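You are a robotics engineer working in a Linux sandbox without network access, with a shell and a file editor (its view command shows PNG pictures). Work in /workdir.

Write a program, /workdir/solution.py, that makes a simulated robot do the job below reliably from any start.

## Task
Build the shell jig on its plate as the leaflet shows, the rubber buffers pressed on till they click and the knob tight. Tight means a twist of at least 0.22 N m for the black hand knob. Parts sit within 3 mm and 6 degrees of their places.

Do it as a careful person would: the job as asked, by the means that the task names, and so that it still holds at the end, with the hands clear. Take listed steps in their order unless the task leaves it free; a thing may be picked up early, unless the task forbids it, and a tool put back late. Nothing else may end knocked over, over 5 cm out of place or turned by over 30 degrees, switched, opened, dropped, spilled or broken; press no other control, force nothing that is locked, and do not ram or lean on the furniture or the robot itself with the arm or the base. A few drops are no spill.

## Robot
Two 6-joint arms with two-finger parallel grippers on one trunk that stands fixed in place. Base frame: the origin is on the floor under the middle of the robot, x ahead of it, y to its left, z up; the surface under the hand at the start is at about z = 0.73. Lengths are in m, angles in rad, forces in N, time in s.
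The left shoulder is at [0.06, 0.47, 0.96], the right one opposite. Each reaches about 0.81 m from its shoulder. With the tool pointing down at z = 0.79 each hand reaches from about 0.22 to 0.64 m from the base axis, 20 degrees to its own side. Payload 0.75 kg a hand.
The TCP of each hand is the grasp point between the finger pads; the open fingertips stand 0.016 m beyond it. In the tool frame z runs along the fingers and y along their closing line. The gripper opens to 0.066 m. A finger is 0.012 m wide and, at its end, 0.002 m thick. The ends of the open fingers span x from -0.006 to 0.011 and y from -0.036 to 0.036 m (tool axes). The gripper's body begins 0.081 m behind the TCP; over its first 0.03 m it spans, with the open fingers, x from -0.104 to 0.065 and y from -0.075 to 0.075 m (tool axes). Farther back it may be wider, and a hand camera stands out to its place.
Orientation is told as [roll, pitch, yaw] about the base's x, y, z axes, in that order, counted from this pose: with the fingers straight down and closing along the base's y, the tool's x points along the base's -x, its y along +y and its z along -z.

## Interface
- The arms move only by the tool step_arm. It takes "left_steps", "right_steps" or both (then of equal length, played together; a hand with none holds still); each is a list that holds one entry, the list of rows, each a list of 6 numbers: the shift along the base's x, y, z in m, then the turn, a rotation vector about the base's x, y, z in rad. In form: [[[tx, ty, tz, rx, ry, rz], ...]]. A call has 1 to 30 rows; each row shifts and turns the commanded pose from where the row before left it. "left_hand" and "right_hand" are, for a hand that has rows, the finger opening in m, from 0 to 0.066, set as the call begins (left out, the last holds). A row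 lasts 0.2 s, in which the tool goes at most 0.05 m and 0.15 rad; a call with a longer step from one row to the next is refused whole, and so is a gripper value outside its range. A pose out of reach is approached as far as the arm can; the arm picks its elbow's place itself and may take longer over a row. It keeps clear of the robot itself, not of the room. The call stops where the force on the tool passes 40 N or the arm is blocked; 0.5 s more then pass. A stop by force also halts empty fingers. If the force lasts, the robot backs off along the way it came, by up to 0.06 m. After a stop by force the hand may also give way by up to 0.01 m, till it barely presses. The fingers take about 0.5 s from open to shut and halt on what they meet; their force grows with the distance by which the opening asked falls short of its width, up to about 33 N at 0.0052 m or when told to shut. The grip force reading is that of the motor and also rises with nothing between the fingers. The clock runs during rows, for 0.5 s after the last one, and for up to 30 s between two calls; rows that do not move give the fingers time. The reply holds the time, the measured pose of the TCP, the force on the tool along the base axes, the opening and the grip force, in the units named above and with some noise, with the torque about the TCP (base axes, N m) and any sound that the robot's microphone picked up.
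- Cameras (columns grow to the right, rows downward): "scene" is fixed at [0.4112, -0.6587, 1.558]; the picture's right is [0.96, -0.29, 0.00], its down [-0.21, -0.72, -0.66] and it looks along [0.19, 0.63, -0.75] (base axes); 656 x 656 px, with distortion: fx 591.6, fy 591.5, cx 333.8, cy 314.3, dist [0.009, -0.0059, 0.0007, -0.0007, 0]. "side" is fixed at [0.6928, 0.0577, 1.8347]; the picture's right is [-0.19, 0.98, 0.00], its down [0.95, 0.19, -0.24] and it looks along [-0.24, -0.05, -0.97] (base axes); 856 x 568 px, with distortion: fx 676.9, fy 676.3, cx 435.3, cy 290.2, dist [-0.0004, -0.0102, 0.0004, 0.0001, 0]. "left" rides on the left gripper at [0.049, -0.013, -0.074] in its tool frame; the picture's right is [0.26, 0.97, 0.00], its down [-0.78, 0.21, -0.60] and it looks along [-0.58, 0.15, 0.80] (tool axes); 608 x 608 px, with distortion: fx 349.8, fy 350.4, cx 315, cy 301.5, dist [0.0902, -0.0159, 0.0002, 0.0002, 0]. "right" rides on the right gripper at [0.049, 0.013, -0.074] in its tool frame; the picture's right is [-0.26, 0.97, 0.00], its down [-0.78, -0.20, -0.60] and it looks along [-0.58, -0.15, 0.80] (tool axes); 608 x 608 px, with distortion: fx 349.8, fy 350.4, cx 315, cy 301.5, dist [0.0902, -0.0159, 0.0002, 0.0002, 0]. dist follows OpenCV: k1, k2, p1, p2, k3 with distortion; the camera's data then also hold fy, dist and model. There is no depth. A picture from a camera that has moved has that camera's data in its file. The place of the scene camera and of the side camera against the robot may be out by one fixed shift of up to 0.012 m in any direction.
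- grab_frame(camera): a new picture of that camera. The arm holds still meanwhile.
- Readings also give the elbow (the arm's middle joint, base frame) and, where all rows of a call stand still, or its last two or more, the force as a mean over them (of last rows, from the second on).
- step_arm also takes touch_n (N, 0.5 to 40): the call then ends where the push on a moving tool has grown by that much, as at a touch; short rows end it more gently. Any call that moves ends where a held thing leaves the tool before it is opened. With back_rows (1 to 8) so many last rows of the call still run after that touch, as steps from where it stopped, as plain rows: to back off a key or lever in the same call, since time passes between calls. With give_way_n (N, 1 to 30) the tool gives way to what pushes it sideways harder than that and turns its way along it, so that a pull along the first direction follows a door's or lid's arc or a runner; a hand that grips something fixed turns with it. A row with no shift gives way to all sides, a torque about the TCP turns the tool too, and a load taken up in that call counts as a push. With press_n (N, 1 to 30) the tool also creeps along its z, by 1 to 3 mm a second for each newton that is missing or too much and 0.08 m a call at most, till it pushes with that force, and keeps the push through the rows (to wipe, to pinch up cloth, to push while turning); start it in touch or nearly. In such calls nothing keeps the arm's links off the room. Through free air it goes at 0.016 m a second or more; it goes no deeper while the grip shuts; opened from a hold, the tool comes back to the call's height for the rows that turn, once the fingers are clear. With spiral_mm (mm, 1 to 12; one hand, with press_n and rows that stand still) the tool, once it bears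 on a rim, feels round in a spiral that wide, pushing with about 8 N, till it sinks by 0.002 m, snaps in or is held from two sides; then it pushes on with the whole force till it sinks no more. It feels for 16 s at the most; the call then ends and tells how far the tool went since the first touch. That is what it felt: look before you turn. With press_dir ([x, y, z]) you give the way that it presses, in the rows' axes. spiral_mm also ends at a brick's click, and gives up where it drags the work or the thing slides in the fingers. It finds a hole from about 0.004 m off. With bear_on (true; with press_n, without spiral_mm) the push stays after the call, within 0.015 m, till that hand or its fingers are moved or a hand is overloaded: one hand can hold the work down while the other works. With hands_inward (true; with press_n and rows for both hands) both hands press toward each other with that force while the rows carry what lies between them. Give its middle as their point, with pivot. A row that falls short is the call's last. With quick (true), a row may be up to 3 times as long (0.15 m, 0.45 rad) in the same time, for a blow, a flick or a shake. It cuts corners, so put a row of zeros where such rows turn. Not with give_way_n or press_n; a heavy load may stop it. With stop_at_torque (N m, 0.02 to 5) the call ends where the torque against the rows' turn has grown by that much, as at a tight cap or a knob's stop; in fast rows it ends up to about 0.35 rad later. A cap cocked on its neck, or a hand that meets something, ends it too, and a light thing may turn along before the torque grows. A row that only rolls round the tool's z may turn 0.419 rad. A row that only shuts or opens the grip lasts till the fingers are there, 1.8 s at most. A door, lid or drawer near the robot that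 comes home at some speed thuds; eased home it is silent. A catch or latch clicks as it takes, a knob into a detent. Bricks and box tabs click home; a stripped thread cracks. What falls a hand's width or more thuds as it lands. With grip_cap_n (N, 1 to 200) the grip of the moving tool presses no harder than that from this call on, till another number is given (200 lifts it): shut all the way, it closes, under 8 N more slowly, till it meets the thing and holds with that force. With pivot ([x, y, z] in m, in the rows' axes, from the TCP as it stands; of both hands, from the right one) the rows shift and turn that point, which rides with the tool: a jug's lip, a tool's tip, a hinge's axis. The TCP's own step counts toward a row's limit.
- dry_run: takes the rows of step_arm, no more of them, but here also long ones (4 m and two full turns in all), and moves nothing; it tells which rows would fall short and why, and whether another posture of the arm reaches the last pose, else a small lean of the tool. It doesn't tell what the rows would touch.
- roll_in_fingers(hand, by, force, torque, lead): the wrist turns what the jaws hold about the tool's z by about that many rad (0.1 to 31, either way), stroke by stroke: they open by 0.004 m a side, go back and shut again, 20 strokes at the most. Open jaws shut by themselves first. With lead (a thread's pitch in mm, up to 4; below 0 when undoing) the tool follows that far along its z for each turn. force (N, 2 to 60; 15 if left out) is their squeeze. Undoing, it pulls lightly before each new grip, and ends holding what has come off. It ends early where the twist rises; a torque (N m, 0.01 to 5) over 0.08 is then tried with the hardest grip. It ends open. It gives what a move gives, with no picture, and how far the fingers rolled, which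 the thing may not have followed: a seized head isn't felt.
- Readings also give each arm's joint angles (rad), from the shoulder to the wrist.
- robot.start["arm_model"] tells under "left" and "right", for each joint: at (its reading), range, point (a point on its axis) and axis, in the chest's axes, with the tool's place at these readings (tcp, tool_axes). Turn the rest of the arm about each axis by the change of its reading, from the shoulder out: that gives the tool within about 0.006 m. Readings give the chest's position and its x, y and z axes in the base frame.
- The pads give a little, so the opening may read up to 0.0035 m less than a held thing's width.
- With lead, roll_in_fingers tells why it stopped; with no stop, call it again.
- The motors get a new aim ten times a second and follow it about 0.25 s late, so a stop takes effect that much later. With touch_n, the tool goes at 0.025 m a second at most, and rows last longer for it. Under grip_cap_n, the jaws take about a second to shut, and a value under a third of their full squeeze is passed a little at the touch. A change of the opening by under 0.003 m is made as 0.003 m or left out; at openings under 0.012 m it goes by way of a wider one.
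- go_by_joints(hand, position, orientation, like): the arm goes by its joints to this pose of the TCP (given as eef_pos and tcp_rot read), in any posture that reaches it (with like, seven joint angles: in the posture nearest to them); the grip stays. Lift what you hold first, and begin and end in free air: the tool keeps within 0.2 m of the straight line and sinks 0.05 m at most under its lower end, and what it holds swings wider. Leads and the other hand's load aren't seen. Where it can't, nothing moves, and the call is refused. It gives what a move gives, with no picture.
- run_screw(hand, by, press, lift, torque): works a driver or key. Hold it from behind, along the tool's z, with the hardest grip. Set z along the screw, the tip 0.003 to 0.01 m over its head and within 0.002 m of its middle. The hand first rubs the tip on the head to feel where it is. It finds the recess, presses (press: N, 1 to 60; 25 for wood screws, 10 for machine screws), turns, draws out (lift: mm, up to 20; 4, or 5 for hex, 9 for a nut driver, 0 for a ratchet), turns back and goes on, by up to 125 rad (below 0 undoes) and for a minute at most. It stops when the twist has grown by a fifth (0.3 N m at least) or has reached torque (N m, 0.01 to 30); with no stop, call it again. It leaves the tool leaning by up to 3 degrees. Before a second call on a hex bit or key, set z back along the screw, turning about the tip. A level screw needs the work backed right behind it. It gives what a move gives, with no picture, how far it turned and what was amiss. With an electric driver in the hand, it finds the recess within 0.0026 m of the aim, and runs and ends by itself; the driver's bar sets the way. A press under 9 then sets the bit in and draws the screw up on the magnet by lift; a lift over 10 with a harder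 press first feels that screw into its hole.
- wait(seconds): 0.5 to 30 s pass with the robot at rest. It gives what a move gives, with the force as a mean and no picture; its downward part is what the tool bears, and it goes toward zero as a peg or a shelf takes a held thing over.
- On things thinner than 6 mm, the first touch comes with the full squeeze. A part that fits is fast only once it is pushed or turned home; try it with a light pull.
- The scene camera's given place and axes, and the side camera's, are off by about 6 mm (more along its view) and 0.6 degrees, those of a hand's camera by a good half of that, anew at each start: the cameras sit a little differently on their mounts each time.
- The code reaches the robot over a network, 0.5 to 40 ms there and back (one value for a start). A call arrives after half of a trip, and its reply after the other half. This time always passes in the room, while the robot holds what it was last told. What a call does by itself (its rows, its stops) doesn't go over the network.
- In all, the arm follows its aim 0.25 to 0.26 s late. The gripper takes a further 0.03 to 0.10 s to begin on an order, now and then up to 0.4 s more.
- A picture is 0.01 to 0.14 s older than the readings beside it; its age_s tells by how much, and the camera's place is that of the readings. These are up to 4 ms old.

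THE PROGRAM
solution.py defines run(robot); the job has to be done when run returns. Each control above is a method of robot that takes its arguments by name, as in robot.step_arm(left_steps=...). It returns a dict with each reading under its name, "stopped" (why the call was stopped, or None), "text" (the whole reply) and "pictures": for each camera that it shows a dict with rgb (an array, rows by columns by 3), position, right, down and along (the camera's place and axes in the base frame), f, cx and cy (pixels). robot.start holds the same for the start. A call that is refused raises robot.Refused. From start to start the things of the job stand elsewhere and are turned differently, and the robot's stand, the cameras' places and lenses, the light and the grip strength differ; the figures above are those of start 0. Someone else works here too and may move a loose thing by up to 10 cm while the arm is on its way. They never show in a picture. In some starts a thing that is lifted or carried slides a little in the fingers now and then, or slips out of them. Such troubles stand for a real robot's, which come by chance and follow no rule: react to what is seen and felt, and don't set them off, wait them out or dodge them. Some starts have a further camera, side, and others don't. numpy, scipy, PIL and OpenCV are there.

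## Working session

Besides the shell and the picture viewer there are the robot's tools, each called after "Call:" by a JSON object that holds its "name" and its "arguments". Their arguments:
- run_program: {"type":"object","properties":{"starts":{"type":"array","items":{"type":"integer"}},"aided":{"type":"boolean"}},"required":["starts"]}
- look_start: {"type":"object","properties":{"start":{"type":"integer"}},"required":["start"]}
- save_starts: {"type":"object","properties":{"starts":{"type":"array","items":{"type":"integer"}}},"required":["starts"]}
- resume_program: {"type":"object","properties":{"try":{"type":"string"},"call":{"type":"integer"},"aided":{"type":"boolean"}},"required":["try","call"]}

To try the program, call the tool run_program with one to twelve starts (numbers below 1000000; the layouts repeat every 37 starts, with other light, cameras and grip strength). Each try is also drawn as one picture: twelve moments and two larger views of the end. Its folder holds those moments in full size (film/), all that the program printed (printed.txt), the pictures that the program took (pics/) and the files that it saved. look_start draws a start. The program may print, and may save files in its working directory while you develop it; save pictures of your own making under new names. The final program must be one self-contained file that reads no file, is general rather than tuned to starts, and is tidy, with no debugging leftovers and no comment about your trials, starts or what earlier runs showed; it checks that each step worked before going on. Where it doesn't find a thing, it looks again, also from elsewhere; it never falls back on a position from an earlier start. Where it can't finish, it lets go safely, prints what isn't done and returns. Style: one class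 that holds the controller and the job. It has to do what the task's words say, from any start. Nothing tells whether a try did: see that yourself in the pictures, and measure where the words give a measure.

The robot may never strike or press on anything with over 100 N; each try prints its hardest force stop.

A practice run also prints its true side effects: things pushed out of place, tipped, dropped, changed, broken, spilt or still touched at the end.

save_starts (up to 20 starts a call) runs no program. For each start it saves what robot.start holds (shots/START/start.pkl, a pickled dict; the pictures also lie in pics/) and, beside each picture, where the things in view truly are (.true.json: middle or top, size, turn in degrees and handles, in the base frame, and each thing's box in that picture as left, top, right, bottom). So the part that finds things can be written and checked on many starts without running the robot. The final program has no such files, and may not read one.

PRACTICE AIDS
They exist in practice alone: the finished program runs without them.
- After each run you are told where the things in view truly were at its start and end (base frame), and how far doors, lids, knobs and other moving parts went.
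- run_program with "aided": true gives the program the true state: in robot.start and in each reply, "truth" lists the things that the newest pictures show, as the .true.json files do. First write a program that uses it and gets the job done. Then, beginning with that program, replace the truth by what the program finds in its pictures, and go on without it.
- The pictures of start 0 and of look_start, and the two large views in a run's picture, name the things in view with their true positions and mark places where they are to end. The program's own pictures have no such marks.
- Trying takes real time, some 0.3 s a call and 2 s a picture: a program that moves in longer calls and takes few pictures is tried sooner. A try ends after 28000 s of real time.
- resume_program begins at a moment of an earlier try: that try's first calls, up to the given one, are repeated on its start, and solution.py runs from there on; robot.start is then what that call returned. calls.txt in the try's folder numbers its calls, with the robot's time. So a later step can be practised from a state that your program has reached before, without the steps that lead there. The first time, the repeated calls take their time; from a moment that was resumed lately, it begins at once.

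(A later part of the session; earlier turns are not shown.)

```bash
cd /workdir && cat src/c4_parts.py src/g6_finding.py harness.py lg.sh
```

```text
    # ------------------------------------------------------------ finding the small parts
    def colours(self, arm, view):
        """Give a view its colour masks. The mat's colour is taken from it if it shows enough of the mat."""
        spots = np.stack(np.meshgrid(np.arange(MAT[0] + 8, MAT[1], 8), np.arange(MAT[2] + 8, 200, 8), 0), -1)
        spots = apply(self.board.T, spots.reshape(-1, 3) / 1000)
        pixels = project(view, spots[unit(spots - view.T[:3, 3]) @ view.T[:3, 2] > 0.6])
        u, v = pixels[in_sight(view, pixels)].astype(int).T
        seen = np.log(view.image[v, u] + 1)
        seen = seen[(np.abs(seen @ (-0.5, 1, -0.5) - 0.14) < 0.07) & (np.abs(seen @ (1, 0, -1)) < 0.25)]
        if len(seen) > 40:
            arm.mat_colour = np.exp(np.median(seen, axis=0))
        view.masks = colour_masks(view, arm.mat_colour)

    def refit(self, view, part, spread, reach):
        """Lay a part's edges on those of a view, and judge how well its edges and its colour agree with it."""
        others = [body for body in self.bodies if body is not part]
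        fit = align(view, [part], others + [part], middle(part), spread, reach)
        part.T = fit.motion @ part.T
        points = apply(part.T, part.shape.outline)
        part.shown = (in_sight(view, project(view, points)) & ~covered(view.T[:3, 3], points, others)).mean()
        inside = outline_mask(view, part)
        around = cv2.dilate(inside.view(np.uint8), np.ones((9, 9), np.uint8)) > inside
        colour = view.masks[LOOKS[part.kind][0]]
        part.fill, spill = ((colour & area & ~view.hidden).sum() / ((area & ~view.hidden).sum() + 1)
                            for area in (inside, around))
        part.score, part.contrast = fit.score, part.fill - spill
        i, j, z = self.cells(points)
        sunk = (self.ground[i, j] > z + 3).mean()
        part.merit = fit.score + 0.2 * np.log(fit.count + 1) + 0.1 * part.contrast + 0.08 * part.rests - 0.5 * sunk
        return fit

    def identify(self, view, kind, way, tries=4):
        """The part of a kind that best explains what a view shows around the ray `way`."""
        eye = view.T[:3, 3]

        def laid(R, level, ray, rests=True):
            part = self.body(kind, pose(R), rests=rests)
            high = self.board.T[2, 3] + level + middle(part)[2] - apply(part.T, part.shape.outline)[:, 2].min()
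            part.T = pose(R, eye + ray * (high - eye[2]) / ray[2] - middle(part))
            return part

        spot = middle(laid(np.eye(3), 0, way))
        i, j, _ = self.cells(spot + np.c_[circle(0.025), np.zeros(32)])
        levels = LEVELS[np.unique(np.abs(self.ground[i, j, None] / 1000 - LEVELS).argmin(1))]
        scale = view.f[0] / ((spot - eye) @ view.T[:3, 2])
        most = 8 if kind == 'strap' else 4
        steps = np.argwhere(np.ones((2 * most + 1,) * 2)) - most
        shifts = steps[:, None] * 0.0025 * scale
        colour = np.pad(view.masks[LOOKS[kind][0]], 1)[None]
        guesses = []
        for R, rests in ways_to_lie(kind):
            part = laid(R, levels[0], way)
            points, tangents = edge_points(view, [part], [part], 0.002 * scale)
            if len(points) > 8:
                pixels, direction = edge_directions(view, points, tangents)
                centre = project(view, middle(part)[None])
                scores = (nearness(view.maps, pixels + shifts, direction).mean(1) + 0.1 * np.log(len(points))
                          + 0.3 * nearness(colour, 0.8 * pixels + 0.2 * centre + shifts, 0).mean(1)
                          - 0.03 * (steps ** 2).sum(1) / most ** 2)
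                guesses.append((scores.max(), rests, R, rays(view, centre + shifts[scores.argmax()])[0]))
        guesses.sort(key=lambda guess: -guess[0] - 0.2 * (abs(guess[2][2, 2]) > 0.99))
        found = []
        for rests, count in ((True, 1 + min(tries, 10)), (False, tries)):
            for _, _, R, ray in [guess for guess in guesses if guess[1] == rests][:count]:
                for level in levels if rests else levels[:1]:
                    found.append(laid(R, level, ray, rests))
                    self.refit(view, found[-1], GUESS_SPREAD[rests], 0.002 * scale)
        for part in sorted(found, key=lambda part: -part.merit)[:2]:
            found.append(Record(**{**vars(part), 'rests': False}))
            self.refit(view, found[-1], GUESS_SPREAD[False], 0.0015 * scale)
        return max(found, key=lambda part: part.merit, default=None)

    def candidates(self, view):
        """Kinds and rays of the coloured patches that nothing known explains."""
        x, y = np.meshgrid(np.arange(*SEEK_AREA[:2], 2), np.arange(*SEEK_AREA[2:], 2), indexing='ij')
        spots = np.stack([x, y, 0 * x], -1) / 1000
        eye = apply(inverse(self.board.T), view.T[:3, 3])
        raised = spots + (eye - spots) * PLATE_TOP / 1000 / eye[2]
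        sight = unit(spots - eye) @ self.board.T[:3, :3].T
        pixels = project(view, apply(self.board.T, spots.reshape(-1, 3)))
        seen = in_sight(view, pixels).reshape(x.shape) & (sight @ view.T[:3, 2] > 0.6) & (sight[..., 2] < -0.55)
        u, v = (pixels.reshape(*x.shape, 2) * seen[..., None] + 0.5).astype(int).transpose(2, 0, 1)
        printed = within(PLATE_LABEL, raised, 2) | within(MAT_LABEL, spots, 2) | within((-32, 32, -62, 62), raised)
        plate, rack = within(PLATE, raised, 2), within(RACK_AREA, raised)
        for kind, (colour, radius, _) in LOOKS.items():
            mask = view.masks[colour][v, u]
            if kind == 'pin':
                mask = np.where(plate, view.masks['uneven'][v, u] & within(PLATE, raised, -9), mask)
            for cell in patches(mask & ~rack & ~(printed & (kind in ('pin', 'sleeve'))), seen, radius / 2):
                foot = apply(self.board.T, raised[cell] if plate[cell] else spots[cell]) + 0.001 * EZ
                if not covered(view.T[:3, 3], foot[None], self.bodies)[0]:
                    yield kind, sight[cell]

    def loose(self, kind=None):
        return [body for body in self.bodies if body.kind in LOOKS and kind in (None, body.kind)
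                and not body.placed and all(body is not arm.held for arm in self.arms)]

    def lies_in(self, box, part):
        return within(box, apply(inverse(self.board.T), middle(part)))

    def forget(self, part):
        self.bodies = [body for body in self.bodies if body is not part]

    def survey(self, arm, view):
        """Bring the loose parts up to date with a view: follow them, forget those that are gone, add new ones."""
        self.colours(arm, view)
        for part in self.loose():
            sight = middle(part) - view.T[:3, 3]
            far = np.linalg.norm(sight)
            if far < 0.33 and sight[2] < -0.55 * far and sight @ view.T[:3, 2] > 0.6 * far:
                self.forget(part)
                again = Record(**vars(part))
                self.refit(view, again, FOLLOWING_SPREAD[part.rests], 0.0015 * view.f[0] / far)
                if again.shown > 0.8 and is_plain(again) and far < max(0.2, part.far):
                    part.T, part.far = again.T, far
                if again.shown < 0.8 or again.fill > (0.1 if part.kind == 'pin' else 0.55):
                    self.bodies.append(part)
        for kind, way in self.candidates(view):
            part = self.identify(view, kind, way)
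            if (part and part.shown > 0.65 and is_plain(part) and self.lies_in(SEEK_AREA, part)
                    and all(np.linalg.norm(middle(part) - middle(other)) > 0.013 for other in self.loose())):
                part.far = np.linalg.norm(middle(part) - view.T[:3, 3])
                self.bodies.append(part)

    def look_at(self, spot, distance, slant=0):
        """Survey a spot with the hand that has the nearer view of it. `slant` picks another side to look from."""
        arms = sorted(self.arms, key=lambda arm: np.linalg.norm(spot - SHOULDER[arm.side]))
        ribs = [body for body in self.landmarks() if body is not self.board]
        for screens, farther, arm in product((ribs, ()), (0, 0.05, 0.1), arms):
            T = None if arm.held else self.viewpoint(arm, spot, distance + farther, *SLANTS[slant % len(SLANTS)], screens)
            if T is not None:
                self.travel(arm, T)
                self.set_fingers(arm, OPEN)
                view = self.look(arm)
                self.survey(arm, view)
                return view
        return None

    def missing(self):
        return [kind for kind in LOOKS
                if sum(body.kind == kind for body in self.bodies) < (6 if kind == 'buffer' else 1)]

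    def seek(self, kinds, near=None, rounds=3):
        """Look over the table, round after round from other sides, till all parts of these kinds are known."""
        spots = [apply(self.board.T, (x / 1000, y / 1000, 0)) for x, y in SEEK_SPOTS]
        if near is not None:
            spots = [np.r_[near[:2], spots[0][2]]] + sorted(spots, key=lambda spot: np.linalg.norm(spot - near))
        for slant in range(rounds):
            for spot in spots:
                if (slant or near is not None) and not set(kinds) & set(self.missing()):
                    return
                self.look_at(spot, 0.26 - 0.03 * slant, slant)

    def examine(self, part):
        """Look closely at a loose part and settle how it lies. False if it is not there."""
        doubts = 0
        for slant in range(3):
            view = self.look_at(middle(part), 0.16, slant)
            if not any(part is body for body in self.bodies):
                return False
            if view is not None:
                self.forget(part)
                found = self.identify(view, part.kind, unit(middle(part) - view.T[:3, 3]), 60)
                self.bodies.append(part)
                if found and found.shown > 0.65 and is_plain(found):
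                    part.T, part.rests = found.T, found.rests
                    if found.score > (0.5 if part.kind == 'pin' else 0.58):
                        return True
                elif not found or found.shown > 0.65:
                    doubts += 1
        if doubts == 3:
            self.forget(part)
        return doubts < 3

# ---------------------------------------------------------------- how the small parts look
# For each kind: its colour, the radius of its patch of that colour, the height of its middle (mm).
LOOKS = {'knob': ('black or brass', 18, 15), 'buffer': ('black', 10, 8.5), 'post': ('red', 11, 24), 'sleeve': ('brass', 8, 9),
         'strap': ('blue', 20, 6), 'pin': ('steel', 6.5, 19)}
CAMERAS = ('scene', 'side', 'left', 'right')
SAME_BOTH_WAYS = ('pin', 'sleeve')
SEEK_AREA = (-222, 220, -565, 450)
SEEK_SPOTS = ((-110, -340), (-20, -420), (90, -330), (-30, -260), (130, -190), (-150, -190), (-150, -30), (140, -30),
              (-150, 140), (130, 140), (0, 300), (-120, -500), (110, -500))
SLANTS = ((0, 0), (0.7, 0.15), (-0.7, 0.15))
LEVELS = np.array([-MAT_THICK, 0, BLOCK_TOP, PLATE_TOP]) / 1000


def colour_masks(view, mat_colour):
    """Which pixels have the colour of which parts, judged against the colour of the mat."""
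    red, green, blue = np.log(np.maximum(cv2.GaussianBlur(view.image, (0, 0), 1.0), 3) / mat_colour).transpose(2, 0, 1)
    light, warm, lush = (red + green + blue) / 3, red - blue, green - (red + blue) / 2
    shade = np.clip(128 + 100 * light, 0, 255).astype(np.uint8)
    black = ((light < -0.8) | (light < -0.2) & (lush < -0.07)) & (np.abs(warm) < 0.35)
    brass = (lush > 0.02) & (warm > 0.85)
    return {'black': black, 'brass': brass, 'black or brass': black | brass,
            'red': (lush < -0.35) & (warm > 0.6),
            'blue': warm < -0.4,
            'steel': (lush < -0.055) & (np.abs(warm) < 0.24) & (light > -0.3),
            'uneven': cv2.absdiff(shade, cv2.medianBlur(shade, 61)) > 10}


def outline_mask(view, body):
    """The pixels within a body's outline."""
    hull = cv2.convexHull(np.round(project(view, apply(body.T, body.shape.outline))).astype(np.int32))
    return cv2.fillConvexPoly(np.zeros(view.hidden.shape, np.uint8), hull, 1) > 0


def within(box, points, wider=0):
    """Which points (m) lie over a box (mm)."""
    x, y = points[..., 0] * 1000, points[..., 1] * 1000
    return (x > box[0] - wider) & (x < box[1] + wider) & (y > box[2] - wider) & (y < box[3] + wider)


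def patches(mask, seen, radius):
    """Cells of a map around which a patch of about that radius stands out."""
    def mean(r):
        return cv2.GaussianBlur((mask & seen).astype(np.float32), (0, 0), r) / np.maximum(
            cv2.GaussianBlur(seen.astype(np.float32), (0, 0), r), 0.1)

    inner = mean(0.6 * radius)
    response = inner - 1.15 * mean(1.2 * radius)
    peaks = (response == cv2.dilate(response, np.ones((2 * int(radius) + 1,) * 2))) & (response > 0.2) & (inner > 0.5)
    peaks &= cv2.GaussianBlur(seen.astype(np.float32), (0, 0), 0.6 * radius) > 0.8
    return sorted(map(tuple, np.argwhere(peaks)), key=lambda cell: -response[cell])


def ways_to_lie(kind):
    """Axes that a part may have, and whether it then rests on a level face."""
    spins = {'strap': range(0, 360, 10), 'knob': range(18, 90, 12)}.get(kind, [0])
    tilts = [0] if kind == 'strap' else range(0, 91 if kind in SAME_BOTH_WAYS else 181, 30)
    return [(Rotation.from_euler('ZYZ', (heading, tilt, spin), degrees=True).as_matrix(), tilt % 90 == 0)
            for tilt in tilts for heading in range(0, 360, {0: 360, 90: 15, 180: 360}.get(tilt, 30))
            for spin in spins[::3 if tilt % 180 else 1]]


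def middle(body):
    return apply(body.T, EZ * LOOKS[body.kind][2] / 1000 if body.kind in LOOKS else body.shape.outline.mean(0))


# How far a part may be from a first guess and from where it was last seen, as a twist about its middle:
# one that rests on a level face (True), and one that leans (False). And how far one may be that sits in its place.
GUESS_SPREAD = {True: np.diag([0.004, 0.004, 0.2, 0.004, 0.004, 0.0007]) ** 2,
                False: np.diag([0.2, 0.2, 0.2, 0.005, 0.005, 0.005]) ** 2}
FOLLOWING_SPREAD = {True: np.diag([0.004, 0.004, 0.05, 0.002, 0.002, 0.0005]) ** 2,
                    False: np.diag([0.04, 0.04, 0.04, 0.0015, 0.0015, 0.0015]) ** 2}
SEATED_SPREAD = np.diag([0.01, 0.01, 0.005, 0.0005, 0.0005, 0.002]) ** 2
TURNED_SPREAD = np.diag([0.01, 0.01, 0.4, 0.0007, 0.0007, 0.003]) ** 2
BOARD_SPREAD = np.diag([0.008, 0.008, 0.04, 0.07, 0.07, 0.008]) ** 2
# The play of a cross rib in the jig, and that of a rib that has fallen back into the rack.
HOST_SPREAD = np.diag([0.006, 0.006, 0.008, 0.0007, 0.0007, 0.0007]) ** 2
RACKED_SPREAD = np.diag([0.04, 0.05, 0.02, 0.018, 0.002, 0.004]) ** 2


def is_plain(part):
    """Whether the view that a part was last fitted to leaves no doubt that it is there."""
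    return part.score > 0.42 and part.contrast > (0.15 if part.kind == 'pin' else 0.5)


import sys,pickle,time,traceback,copy
np.set_printoptions(linewidth=200,suppress=True)
KINDS={'long rib':'long rib','low cross rib':'low rib','tall cross rib':'tall rib','stop post':'post','heel pin':'pin','brass sleeve':'sleeve','clamp strap':'strap','rubber buffer':'buffer','black hand knob':'knob'}
LOG=open('log.txt','w'); CAP=4500
def log(*a): print(*a,file=LOG,flush=True)
class Spy:
    def __init__(s,r): s.r=r; s.start=r.start; s.Refused=r.Refused; s.n=0; s.np=0; s.log=[]; s.truth=r.start.get('truth'); s.t0=time.time(); s.tr=0; s.start0=s.truth
    def __getattr__(s,name):
        f=getattr(s.r,name)
        def g(**k):
            if time.time()-s.t0>CAP: raise SystemError('time cap')
            t=time.time(); x=f(**k); s.tr+=time.time()-t; s.n+=1
            if name=='grab_frame': s.np+=1; s.pic=x['pictures'][k['camera']]
            if x.get('truth'): s.truth=x['truth']
            s.log.append((name,k,{a:b for a,b in x.items() if a not in('pictures','truth')}))
            if x.get('stopped'): log('   STOPPED',s.n,x['stopped'])
            for l in x.get('text','').split('\n'):
                if any(w in l.lower() for w in('sound','microphone','click','thud','heard')): log('   SOUND',s.n,l)
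            return x
        return g
def mm(v): return str((np.array(v)*1000).round(1).tolist()).replace(',','')
def showh(h,b):
    T=h.T@h.H; R=T[:3,:3]
    return '%s cost %.1f pad %s rel %.0f lean %.0f skew %.0f cam %s open %.0f q %s%s'%(h.arm.side,h.cost,mm(apply(h.H,PAD)),np.degrees(np.arccos(-h.H[2,2])),np.degrees(np.arccos(-R[2,2])),np.degrees(np.arcsin(R[2,1])),'under' if R[2,0]<=0 else 'over',h.opening*1000,b.joints(h.arm,T).round(2),' perch'*bool(h.perch))
def light(b):
    return Record(**{k:(v.copy() if isinstance(v,np.ndarray) else v) for k,v in vars(b).items() if k!='shape'})
def tilt(T): return np.degrees(np.arccos(np.clip(T[2,2],-1,1)))
def boxc(part): return apply(part.T,(part.shape.outline.max(0)+part.shape.outline.min(0))/2)
class Dev(JigBuilder):
    def __init__(s,robot):
        super().__init__(Spy(robot)); s.views=[]; s.drives=[]
        lo=[t['centre'] for t in s.robot.start0 or [] if t['name']=='tall cross rib']
        s.O=np.array([lo[0][0]+0.01,lo[0][1]-0.259,0.742]) if lo else None
    def p(s,*a): log('[%d %.0fs]'%(s.robot.n,time.time()-s.robot.t0),*a)
    def picture(s,camera):
        v=super().picture(camera); v.n=len(s.views); v.cam=camera; v.call=s.robot.n; v.truth=s.robot.truth; s.flush(); s.views.append(v)
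        cv2.imwrite('im%03d.jpg'%v.n,s.robot.pic['rgb'][...,::-1],[cv2.IMWRITE_JPEG_QUALITY,97,cv2.IMWRITE_JPEG_SAMPLING_FACTOR,cv2.IMWRITE_JPEG_SAMPLING_FACTOR_444]); return v
    def flush(s):
        if s.views and not hasattr(s.views[-1],'bodies'): s.note(s.views[-1])
        for v in s.views[:-2]: v.image=v.masks=v.maps=v.hidden=None
    def note(s,v):
        v.bodies=[light(b) for b in s.bodies]
        for a in s.arms:
            if a.side==v.cam and a.mount is not None: v.hand=s.hand(a); v.gap=a.gap; v.q=a.q.copy(); v.load=a.load; v.mount=a.mount; v.grip=a.grip; v.taken=a.taken
    def look(s,arm):
        T=s.hand(arm); v=super().look(arm); d=twist_between(s.hand(arm),T); s.p('look',arm.side,'im',v.n,'score %.2f'%v.score,'corr',mm(d)); return v
    def see_held(s,arm,view):
        g=arm.grip.copy(); r=super().see_held(arm,view); s.p('  held','%.2f'%r,'grip',mm(twist_between(arm.grip@pose(p=apply(inverse(g),PAD)),g@pose(p=apply(inverse(g),PAD)))),s.desc(arm.held),s.tr(arm.held)); return r
    def tr(s,part):
        th=[t for t in (s.robot.truth or []) if KINDS.get(t['name'])==part.kind]
        if not th or s.O is None: return ''
        c=apply(inverse(s.board.T),boxc(part)); t=min(th,key=lambda t:np.linalg.norm(t['centre']-s.O-c))
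        return 'TRUE %s tilt %s'%(mm(t['centre']-s.O),t['tilt'])
    def desc(s,part): return '%s %s tilt %.0f'%(part.kind,mm(apply(inverse(s.board.T),boxc(part))),tilt(part.T))
    def follow(s,view,part,*a):
        T=part.T.copy(); r=super().follow(view,part,*a); s.p('  follow',r,mm(twist_between(part.T,T)),s.desc(part),s.tr(part)); return r
    def examine(s,part):
        r=super().examine(part); s.p('examine',r,s.desc(part),'rests',part.rests,s.tr(part)); return r
    def seek(s,*a,**k):
        s.p('seek',a[0]); super().seek(*a,**k); s.p('sought; missing',s.missing())
        for p in s.loose(None if len(a[0])>1 else a[0][0]): log('     ',s.desc(p),'%.2f'%p.score)
    def next_move(s,part,goals):
        t=time.time(); r=super().next_move(part,goals); s.p('PLAN %.0fs'%(time.time()-t),s.desc(part),'\n     take',showh(r[0],s),'\n     put ',showh(r[2],s),'at',mm(apply(inverse(s.board.T),r[2].T[:3,3])),'tilt %.0f'%tilt(r[2].T)); return r
    def pick(s,part,hold):
        try: super().pick(part,hold)
        finally: s.p('picked',part.kind,'gap',hold.arm.gap)
    def push(s,arm,point,force,*a):
        T=s.hand(arm); super().push(arm,point,force,*a); s.p('    push',force,'moved',mm(twist_between(s.hand(arm),T)),'F',s.reading[arm.side+'_contact_force'],'gap',arm.gap)
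    def lower(s,arm,target,height,points,*a,**k):
        n=s.robot.n; r=super().lower(arm,target,height,points,*a,**k); s.p('  lower to',mm(height),r,'calls',s.robot.n-n,'off',mm(twist_between(arm.held.T,shifted(target,height*EZ)))); return r
    def send(s,arm,*a,**k):
        s.flush(); return super().send(arm,*a,**k)
    def drive(s,arm,path,**k):
        q0=arm.q.copy(); super().drive(arm,path,**k)
        s.drives.append(Record(side=arm.side,n=s.robot.n,q0=q0,goal=path[-1],q=arm.q.copy(),aim=joints_for(arm.side,arm.aim),trim=arm.trim.copy(),way=arm.way,load=arm.load,k=k,rows=len(path),F=s.reading[arm.side+'_contact_force'],M=s.reading[arm.side+'_moment']))
    def arrive(s,arm,T,*a,**k):
        n=s.robot.n; super().arrive(arm,T,*a,**k); s.p('  arrive',s.robot.n-n,'to',mm(twist_between(s.hand(arm),T)))
    def fill(s,pl):
        k=[p is pl for p in s.places].index(True); s.p('=== PLACE',k,pl.kind)
        super().fill(pl); s.checkpoint('p%d'%k)
    def recover(s):
        e=sys.exc_info()[1]; s.p('!!! TROUBLE',e,[f.name for f in traceback.extract_tb(e.__traceback__) if f.name!='persist'][::1][-9:] if e else ''); super().recover(); s.p('recovered')
    def sits(s,arm,pl):
        r=super().sits(arm,pl); s.p('  sits',r,mm(s.misfit(pl.part,pl))); return r
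    def stroke(s,hold,a,e,*k,**o):
        r=super().stroke(hold,a,e,*k,**o)
        if e>a: s.tw=getattr(s,'tw','')+' %.2f/%.1f'%(r,hold.arm.gap*1000)
        return r
    def wind(s,hold,*a):
        s.tw=''; r=super().wind(hold,*a); s.p('  wind',mm(hold.height),a[0],r,s.tw); return r
    def observe(s,hold):
        T=hold.T; super().observe(hold)
        if hold.host: s.p('  peg moved',mm(hold.T[:3,3]-T[:3,3]))
    def dump(s):
        s.flush()
        pickle.dump(dict(views=[{k:x for k,x in vars(v).items() if k not in('image','hidden','masks','maps')} for v in s.views],drives=s.drives,log=s.robot.log,errors=[a.error for a in s.arms]),open('dev.pkl','wb'))
        print('real %.0f s, of it robot %.0f s, calls %d, pictures %d, sim %.0f s'%(time.time()-s.robot.t0,s.robot.tr,s.robot.n,s.robot.np,s.reading['time_s']),'MB',__import__('resource').getrusage(0).ru_maxrss//1024)
    def checkpoint(s,name):
        st={k:v for k,v in vars(s).items() if k not in('robot','shapes','grips','map','views','drives','reading','ground')}
        class P(pickle.Pickler):
            def persistent_id(_,o): return next((k for k,x in s.shapes.items() if x is o),None)
        with open('ck_%s.pkl'%name,'wb') as f: P(f).dump(st)
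        s.p('CHECKPOINT',name)
    def restore(s):
        import io,base64,zlib
        class U(pickle.Unpickler):
            def persistent_load(_,k): return s.shapes[k]
        sts=[U(io.BytesIO(zlib.decompress(base64.b64decode(d)))).load() for d in CKS]
        st=min(sts,key=lambda st:sum(np.abs(a.q-c.q).sum() for a,c in zip(st['arms'],s.arms)))
        log('restore',sum(np.abs(a.q-c.q).sum() for a,c in zip(st['arms'],s.arms)))
        vars(s).update(st); s.chart_ground()
        s.read(s.robot.start)
def run(robot):
    b=Dev(robot)
    try: main(b)
    except Exception as e: traceback.print_exc(file=LOG); print('EXC',repr(e))
    b.dump()
#!/bin/bash
# lg.sh run start [tail n]
grep -v '^  File\|^    [a-z~^]\|^Traceback\|^               ' $(ls -d runs/$1_start$2)/log.txt | cut -c1-${W:-190} | tail -${3:-30}
```

```bash
cd /workdir && grep -n "=== PLACE\|TROUBLE\|SOUND" runs/029_start162/log.txt | cut -c1-200; echo; grep -n "=== PLACE\|TROUBLE\|SOUND" runs/029_start150/log.txt | cut -c1-200; echo; grep -n "TROUBLE" runs/029_start{149,157,178,183,159,172}/log.txt | cut -c1-220
```

```text
33:[43 300s] === PLACE 0 long rib
53:[63 413s] === PLACE 1 long rib
73:[84 497s] === PLACE 2 tall rib
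98:[107 632s] === PLACE 3 low rib
121:[133 796s] === PLACE 4 low rib
146:[158 925s] === PLACE 5 buffer
186:[204 1108s] !!! TROUBLE the buffer is not in its place ['fill', 'fill', 'sits', 'sits']
188:[206 1109s] === PLACE 5 buffer
223:[273 1483s] !!! TROUBLE the right hand does not come to its place ['fill', 'fill', 'bring', 'insert', 'perch', 'enter', 'arrive', 'arrive']
227:[282 1514s] === PLACE 5 buffer
300:   SOUND 391 heard: snap
305:[398 2174s] === PLACE 6 buffer
344:   SOUND 452 heard: snap
347:[455 2356s] === PLACE 7 buffer
382:   SOUND 497 heard: snap
386:[501 2533s] === PLACE 8 buffer
405:   SOUND 524 heard: snap
412:[531 2634s] === PLACE 9 buffer
441:[564 2762s] !!! TROUBLE the buffer is not in its place ['fill', 'fill', 'sits', 'sits']
443:[566 2765s] === PLACE 9 buffer
468:[601 2892s] !!! TROUBLE the buffer is not to be seen in the hand ['fill', 'fill', 'bring', 'carry', 'set_down', 'put', 'hover', 'observe', 'observe']
472:[611 2919s] === PLACE 9 buffer
508:   SOUND 647 heard: snap
512:[651 3039s] === PLACE 10 buffer
515:[655 3052s] !!! TROUBLE there is no way to get at the buffer ['fill', 'fill', 'bring', 'carry', 'next_move', 'next_move']
517:[657 3055s] === PLACE 10 buffer
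520:[659 3060s] !!! TROUBLE there is no way to get at the buffer ['fill', 'fill', 'bring', 'carry', 'next_move', 'next_move']
522:[661 3064s] === PLACE 10 buffer
525:[663 3069s] !!! TROUBLE there is no way to get at the buffer ['fill', 'fill', 'bring', 'carry', 'next_move', 'next_move']
527:[665 3073s] === PLACE 10 buffer
530:[667 3078s] !!! TROUBLE there is no way to get at the buffer ['fill', 'fill', 'bring', 'carry', 'next_move', 'next_move']
532:[669 3081s] === PLACE 10 buffer
535:[671 3087s] !!! TROUBLE there is no way to get at the buffer ['fill', 'fill', 'bring', 'carry', 'next_move', 'next_move']

49:[62 376s] === PLACE 0 long rib
69:[85 473s] === PLACE 1 long rib
89:[105 563s] === PLACE 2 tall rib
113:[128 716s] === PLACE 3 low rib
136:[150 826s] === PLACE 4 low rib
159:[175 954s] === PLACE 5 buffer
190:[216 1110s] !!! TROUBLE the buffer is not in its place ['fill', 'fill', 'sits', 'sits']
192:[218 1111s] === PLACE 5 buffer
243:   SOUND 295 heard: thud
244:[302 1550s] !!! TROUBLE the left hand does not come to its place ['fill', 'fill', 'bring', 'insert', 'perch', 'enter', 'arrive', 'arrive']
245:   SOUND 304 heard: thud
247:[307 1563s] === PLACE 5 buffer
272:[351 1765s] !!! TROUBLE there is no way to get at the buffer ['fill', 'fill', 'bring', 'carry', 'next_move', 'next_move']
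274:[353 1770s] === PLACE 5 buffer
297:   SOUND 382 heard: snap
300:[385 1904s] === PLACE 6 buffer
339:   SOUND 434 heard: snap
342:[437 2107s] === PLACE 7 buffer
367:   SOUND 471 heard: snap
370:[474 2236s] === PLACE 8 buffer
387:   SOUND 497 heard: snap
391:[501 2330s] === PLACE 9 buffer
395:[506 2346s] !!! TROUBLE there is no way to get at the buffer ['fill', 'fill', 'bring', 'carry', 'next_move', 'next_move']
397:[508 2349s] === PLACE 9 buffer
401:[512 2365s] !!! TROUBLE there is no way to get at the buffer ['fill', 'fill', 'bring', 'carry', 'next_move', 'next_move']
403:[514 2368s] === PLACE 9 buffer
406:[516 2379s] !!! TROUBLE there is no way to get at the buffer ['fill', 'fill', 'bring', 'carry', 'next_move', 'next_move']
408:[518 2382s] === PLACE 9 buffer
413:[524 2406s] !!! TROUBLE there is no way to get at the buffer ['fill', 'fill', 'bring', 'carry', 'next_move', 'next_move']
415:[526 2409s] === PLACE 9 buffer
420:[532 2433s] !!! TROUBLE there is no way to get at the buffer ['fill', 'fill', 'bring', 'carry', 'next_move', 'next_move']

runs/029_start178/log.txt:283:[327 1728s] !!! TROUBLE no clear way for the right arm ['fill', 'fill', 'bring', 'carry', 'pick', 'pick', 'approach', 'travel']
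runs/029_start159/log.txt:235:[276 1440s] !!! TROUBLE the buffer is no longer where it was ['fill', 'fill', 'bring', 'carry', 'pick', 'pick']
runs/029_start159/log.txt:331:[398 1957s] !!! TROUBLE the buffer is not in its place ['fill', 'fill', 'sits', 'sits']
runs/029_start172/log.txt:126:[146 908s] !!! TROUBLE the left arm was stopped: stopped in row 23 (left hand): the held thing left the tool; the commanded pose is now the measured one ['bring', 'insert', 'put', 'hover', '
runs/029_start172/log.txt:135:[158 962s] !!! TROUBLE the low rib is not in the rack ['fill', 'fill', 'bring', 'choose']
runs/029_start172/log.txt:144:[166 1023s] !!! TROUBLE the low rib is not in the rack ['fill', 'fill', 'bring', 'choose']
runs/029_start172/log.txt:153:[174 1056s] !!! TROUBLE the low rib is not in the rack ['fill', 'fill', 'bring', 'choose']
runs/029_start172/log.txt:162:[182 1094s] !!! TROUBLE the low rib is not in the rack ['fill', 'fill', 'bring', 'choose']
```

```bash
cd /workdir && cat bufstat.py; python3 bufstat.py 029 | cut -c1-200
```

```text
import sys,glob,re
for d in sorted(sum([glob.glob('runs/%s_*'%r) for r in sys.argv[1:]],[])):
    on=False; out=[]; gap=''
    for l in open(d+'/log.txt'):
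        if '=== PLACE' in l:
            on='buffer' in l
            if on: out.append('\n  '+l.split('PLACE')[1].split()[0]+':')
        if not on: continue
        if l.startswith('     put ') and ' perch' in l: out.append('PERCH')
        m=re.search(r'push (\S+) moved \[(.*?)\].*gap (\S+)',l)
        if m: out.append('p%s:%s/%.1f'%(m[1],m[2].split()[-1],float(m[3])*1000))
        m=re.search(r'lower to (\S+) (\w+) calls (\d+) off \[(.*?)\]',l)
        if m: o=m[4].split(); out.append('%s(%s,%s h%.1f)'%(m[2][0],o[3],o[4],float(o[5])+float(m[1])))
        if 'snap' in l: out.append('SNAP')
        if 'TROUBLE' in l: out.append('!!')
        if 'picked' in l: out.append('|')
    print(d,' '.join(out))
runs/029_start149 
  5: PERCH | T(0.3,-0.3 h-0.4) p3:-0.7/0.0 SNAP p7:-1.1/0.0 
  6: | T(-1.7,-1.0 h-0.7) PERCH | T(-0.4,0.7 h-1.4) p3:-0.3/0.0 SNAP p7:-1.3/0.0 
  7: | T(-0.4,0.2 h-0.1) | T(-0.5,0.1 h5.2) p2.5:-0.2/18.8 SNAP p5:-1.2/18.8 F(1.1,-0.4 h1.0) 
  8: | p1.25:-0.1/16.8 p2.5:-6.4/18.4 T(-0.8,-0.2 h1.8) p2.5:-0.4/18.6 SNAP p5:-0.8/18.6 F(-0.1,-0.3 h0.8) 
  9: | T(0.3,0.7 h-0.7) | T(1.0,-0.4 h5.4) p2.5:-0.2/18.8 SNAP p5:-1.2/18.8 F(0.7,-0.2 h0.9) 
  10: | T(1.2,-1.5 h4.9) p2.5:-0.1/18.8 SNAP p5:-1.2/18.8 F(1.4,-1.5 h0.7)
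runs/029_start150 
  5: PERCH | p1.25:-0.3/16.3 p2.5:-0.1/16.3 F(2.9,-1.8 h2.7) p3.0:0.0/16.3 p6:-0.1/16.3 F(2.9,-2.9 h2.5) p1.25:-1.4/16.3 T(2.7,-2.8 h1.7) !! 
  5: | p1.0:-0.3/16.3 p2:-0.1/16.3 T(1.5,1.1 h-0.1) PERCH | !! 
  5: !! 
  5: PERCH | T(0.5,1.1 h1.3) p3:-0.5/0.0 SNAP p7:-1.4/0.0 
  6: | p1.0:-0.1/16.7 p2:-0.1/16.7 F(2.3,1.8 h0.4) PERCH | T(0.5,0.2 h-2.6) p3:-0.8/0.0 SNAP p7:-1.1/0.0 
  7: PERCH | p1.25:-0.2/16.3 p2.5:-5.7/18.2 T(-0.4,0.6 h-2.5) p3:-0.8/0.0 SNAP p7:-1.4/0.0 
  8: | T(-0.2,-0.3 h3.5) p2.5:-0.1/18.2 SNAP p5:-1.4/18.2 F(0.8,-0.9 h0.1) 
  9: !! 
  9: !! 
  9: !! 
  9: !! 
  9: !!
runs/029_start157 
  5: | T(0.2,0.0 h-0.6) | p1.0:-0.0/16.6 p2:-0.0/16.6 F(0.4,0.7 h0.4) PERCH | p1.25:-0.8/16.3 p2.5:-0.5/16.3 T(1.0,0.4 h2.4) p3:-1.0/0.0 p7:-0.8/0.0 SNAP p10:-0.7/0.0 
  6: | p1.0:0.0/16.6 p2:-0.0/16.6 F(0.1,-0.6 h2.8) | p1.0:-0.1/16.6 p2:0.0/16.6 F(-0.9,1.3 h0.3) PERCH | T(-0.4,-0.9 h-1.7) p3:-0.2/0.0 SNAP p7:-1.1/0.0 
  7: | p1.0:-0.1/16.6 p2:-0.0/16.6 F(1.4,-0.0 h0.2) PERCH | T(0.4,-1.0 h-0.4) p3:-1.5/0.0 p7:-0.3/0.0 SNAP p10:-0.4/0.0 
  8: | p1.25:-0.1/16.3 p2.5:-0.4/16.3 F(1.4,0.7 h8.4) T(0.3,0.1 h3.7) p2.5:-0.3/18.5 p5:-0.3/18.5 F(0.7,0.6 h1.6) SNAP p8:-0.9/18.5 
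  9: | T(0.3,0.3 h6.3) p2.5:-0.4/18.5 SNAP p5:-1.2/18.5 F(0.8,0.1 h0.2) 
  10: | T(1.3,1.1 h6.1) p2.5:-0.2/18.9 SNAP p5:-0.9/18.9 F(1.3,0.9 h1.1)
runs/029_start159 
  5: PERCH | p1.25:-1.7/16.9 p2.5:-0.3/16.9 F(3.4,0.5 h3.3) p3.0:-3.2/18.7 T(2.1,0.9 h-0.2) p3:-0.6/0.0 SNAP p7:-1.0/0.0 
  6: PERCH | T(-0.2,-0.1 h0.7) p3:-0.5/0.0 SNAP p7:-1.2/0.0 
  7: | !! 
  7: | p1.0:-0.5/17.3 T(0.7,-0.2 h-0.4) PERCH | T(0.5,-1.5 h2.3) p3:-0.7/0.0 SNAP p7:-1.0/0.0 
  8: | p1.25:0.2/16.9 p2.5:-6.9/16.9 F(-0.9,-0.7 h7.6) T(-0.5,-0.8 h5.4) p2.5:-0.3/18.7 SNAP p5:-1.1/18.7 F(0.7,-0.1 h1.1) 
  9: | p1.25:-5.3/19.1 p2.5:-0.1/19.1 F(-2.7,1.4 h10.2) p2.5:-0.0/19.1 p5:-0.8/19.1 F(-1.6,4.6 h9.6) p8:-1.7/19.1 p11:-15.9/16.9 !! 
  9: | p1.25:-6.6/17.3 T(-0.9,0.3 h1.9) p2.5:-0.1/18.7 SNAP p5:-1.1/18.4 T(-0.3,-0.1 h0.0) 
  10: | T(-1.2,0.2 h-0.4) | p1.25:-0.8/18.7 p2.5:-6.6/18.7 T(0.0,0.8 h5.5) p2.5:-0.3/18.7 SNAP p5:-1.1/18.7 F(0.8,-0.3 h3.8)
runs/029_start162 
  5: PERCH | p1.25:-0.0/16.7 p2.5:-0.0/16.7 F(2.2,-2.2 h5.2) p1.25:-0.4/16.5 p2.5:0.1/16.7 F(3.3,-2.6 h4.0) p3.0:-0.5/16.5 p6:-0.0/16.7 F(3.6,-2.4 h3.5) p1.25:-0.4/16.7 p2.5:-0.3/16.7 F(3.6,-2.5 h2.6)
  5: PERCH | !! 
  5: | p1.0:-0.2/16.5 p2:-0.2/16.5 F(1.3,0.6 h0.2) PERCH | p1.25:0.2/16.2 p2.5:-0.2/16.2 F(4.7,-3.4 h12.5) p1.25:0.2/16.2 p2.5:-0.1/16.2 F(4.6,-1.9 h12.5) p1.25:0.2/16.2 p2.5:-0.0/16.2 F(4.4,-3.6 h12.
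  6: | p1.0:0.0/16.4 p2:0.0/16.4 F(-0.8,-0.8 h0.5) PERCH | T(0.1,0.2 h2.4) p3:-0.5/0.0 SNAP p7:-1.4/0.0 
  7: | p1.0:-1.0/16.2 p2:0.0/16.2 F(0.6,1.1 h1.1) | p1.25:-0.7/16.7 p2.5:-5.7/18.8 T(-1.2,0.6 h2.1) p2.5:0.0/18.8 SNAP p5:-1.1/18.8 F(-1.7,1.7 h0.3) 
  8: | p1.25:0.0/16.2 p2.5:-0.1/16.4 F(0.7,1.1 h8.6) p3.0:0.1/16.2 SNAP p6:-8.3/18.8 T(-0.7,-0.9 h0.2) p2.5:0.1/18.9 p5:-0.1/18.9 F(-0.5,-1.1 h0.0) 
  9: | p1.25:0.1/18.6 p2.5:0.0/18.6 F(-0.4,4.2 h10.4) p2.5:-0.0/18.6 p5:-0.3/18.6 F(-0.3,6.4 h9.9) p8:-0.4/18.8 p11:-4.8/17.6 !! 
  9: | !! 
  9: | T(-0.8,1.6 h-0.7) | T(0.6,-0.1 h5.6) p2.5:-0.2/18.8 SNAP p5:-0.9/18.8 F(0.5,-0.4 h0.4) 
  10: !! 
  10: !! 
  10: !! 
  10: !! 
  10: !!
runs/029_start172 
runs/029_start178 
  5: PERCH | T(-0.1,-0.4 h1.9) p3:-0.4/0.0 SNAP p7:-1.0/0.0 
  6: | p1.0:-0.0/16.8 p2:-0.2/16.8 F(-0.6,0.7 h0.5) | T(0.5,-0.1 h6.2) p2.5:-0.3/18.9 SNAP p5:-0.6/18.9 F(0.8,0.2 h0.9) 
  7: | p1.0:0.0/16.8 p2:-0.1/16.8 F(1.0,0.9 h0.5) | p1.25:0.0/16.8 p2.5:-6.9/18.3 T(-1.1,1.0 h2.9) p2.5:-0.0/18.9 SNAP p5:-0.9/18.9 F(-0.3,1.3 h1.7) 
  8: | !! 
  8: | T(0.0,-0.1 h5.7) p2.5:-0.1/18.9 SNAP p5:-1.2/18.9 F(-0.6,0.2 h1.3) 
  9: | T(0.4,0.9 h6.2) p2.5:-0.2/18.9 SNAP p5:-0.9/18.9 F(-0.2,1.0 h1.4) 
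  10: | T(0.2,-0.8 h2.0) p2.5:-0.2/18.3 SNAP p5:-1.0/18.6 F(0.5,-0.0 h1.0)
runs/029_start183 
  5: PERCH | p1.25:-0.5/16.4 p2.5:-4.5/18.9 T(0.5,0.5 h-1.4) p3:-0.6/0.0 SNAP p7:-1.2/0.0 
  6: | T(-0.7,-1.3 h-0.1) PERCH | p1.25:-2.3/18.5 T(0.4,-1.1 h0.9) p3:-0.6/0.0 SNAP p7:-1.2/0.0 
  7: | p1.0:0.1/16.4 p2:-0.2/16.4 F(1.0,0.3 h3.7) | p1.0:-0.2/16.4 T(-0.7,-0.9 h-0.2) PERCH | T(-0.3,-0.3 h-2.2) p3:-0.5/0.0 SNAP p7:-1.0/0.0 
  8: | p1.25:-4.3/18.5 T(1.4,-0.3 h6.6) p2.5:-0.4/18.5 p5:-0.8/18.5 F(1.0,1.7 h4.2) SNAP p8:-1.3/18.5 
  9: | T(0.4,-0.2 h5.5) p2.5:-0.3/18.9 p5:-0.4/18.9 F(0.8,-0.4 h0.8) SNAP p8:-0.8/18.9 
  10: | p1.25:-0.3/18.5 p2.5:-6.8/18.5 T(-0.3,-0.4 h1.7) p2.5:-0.3/18.5 SNAP p5:-1.1/18.5 F(0.4,0.6 h0.6)
```

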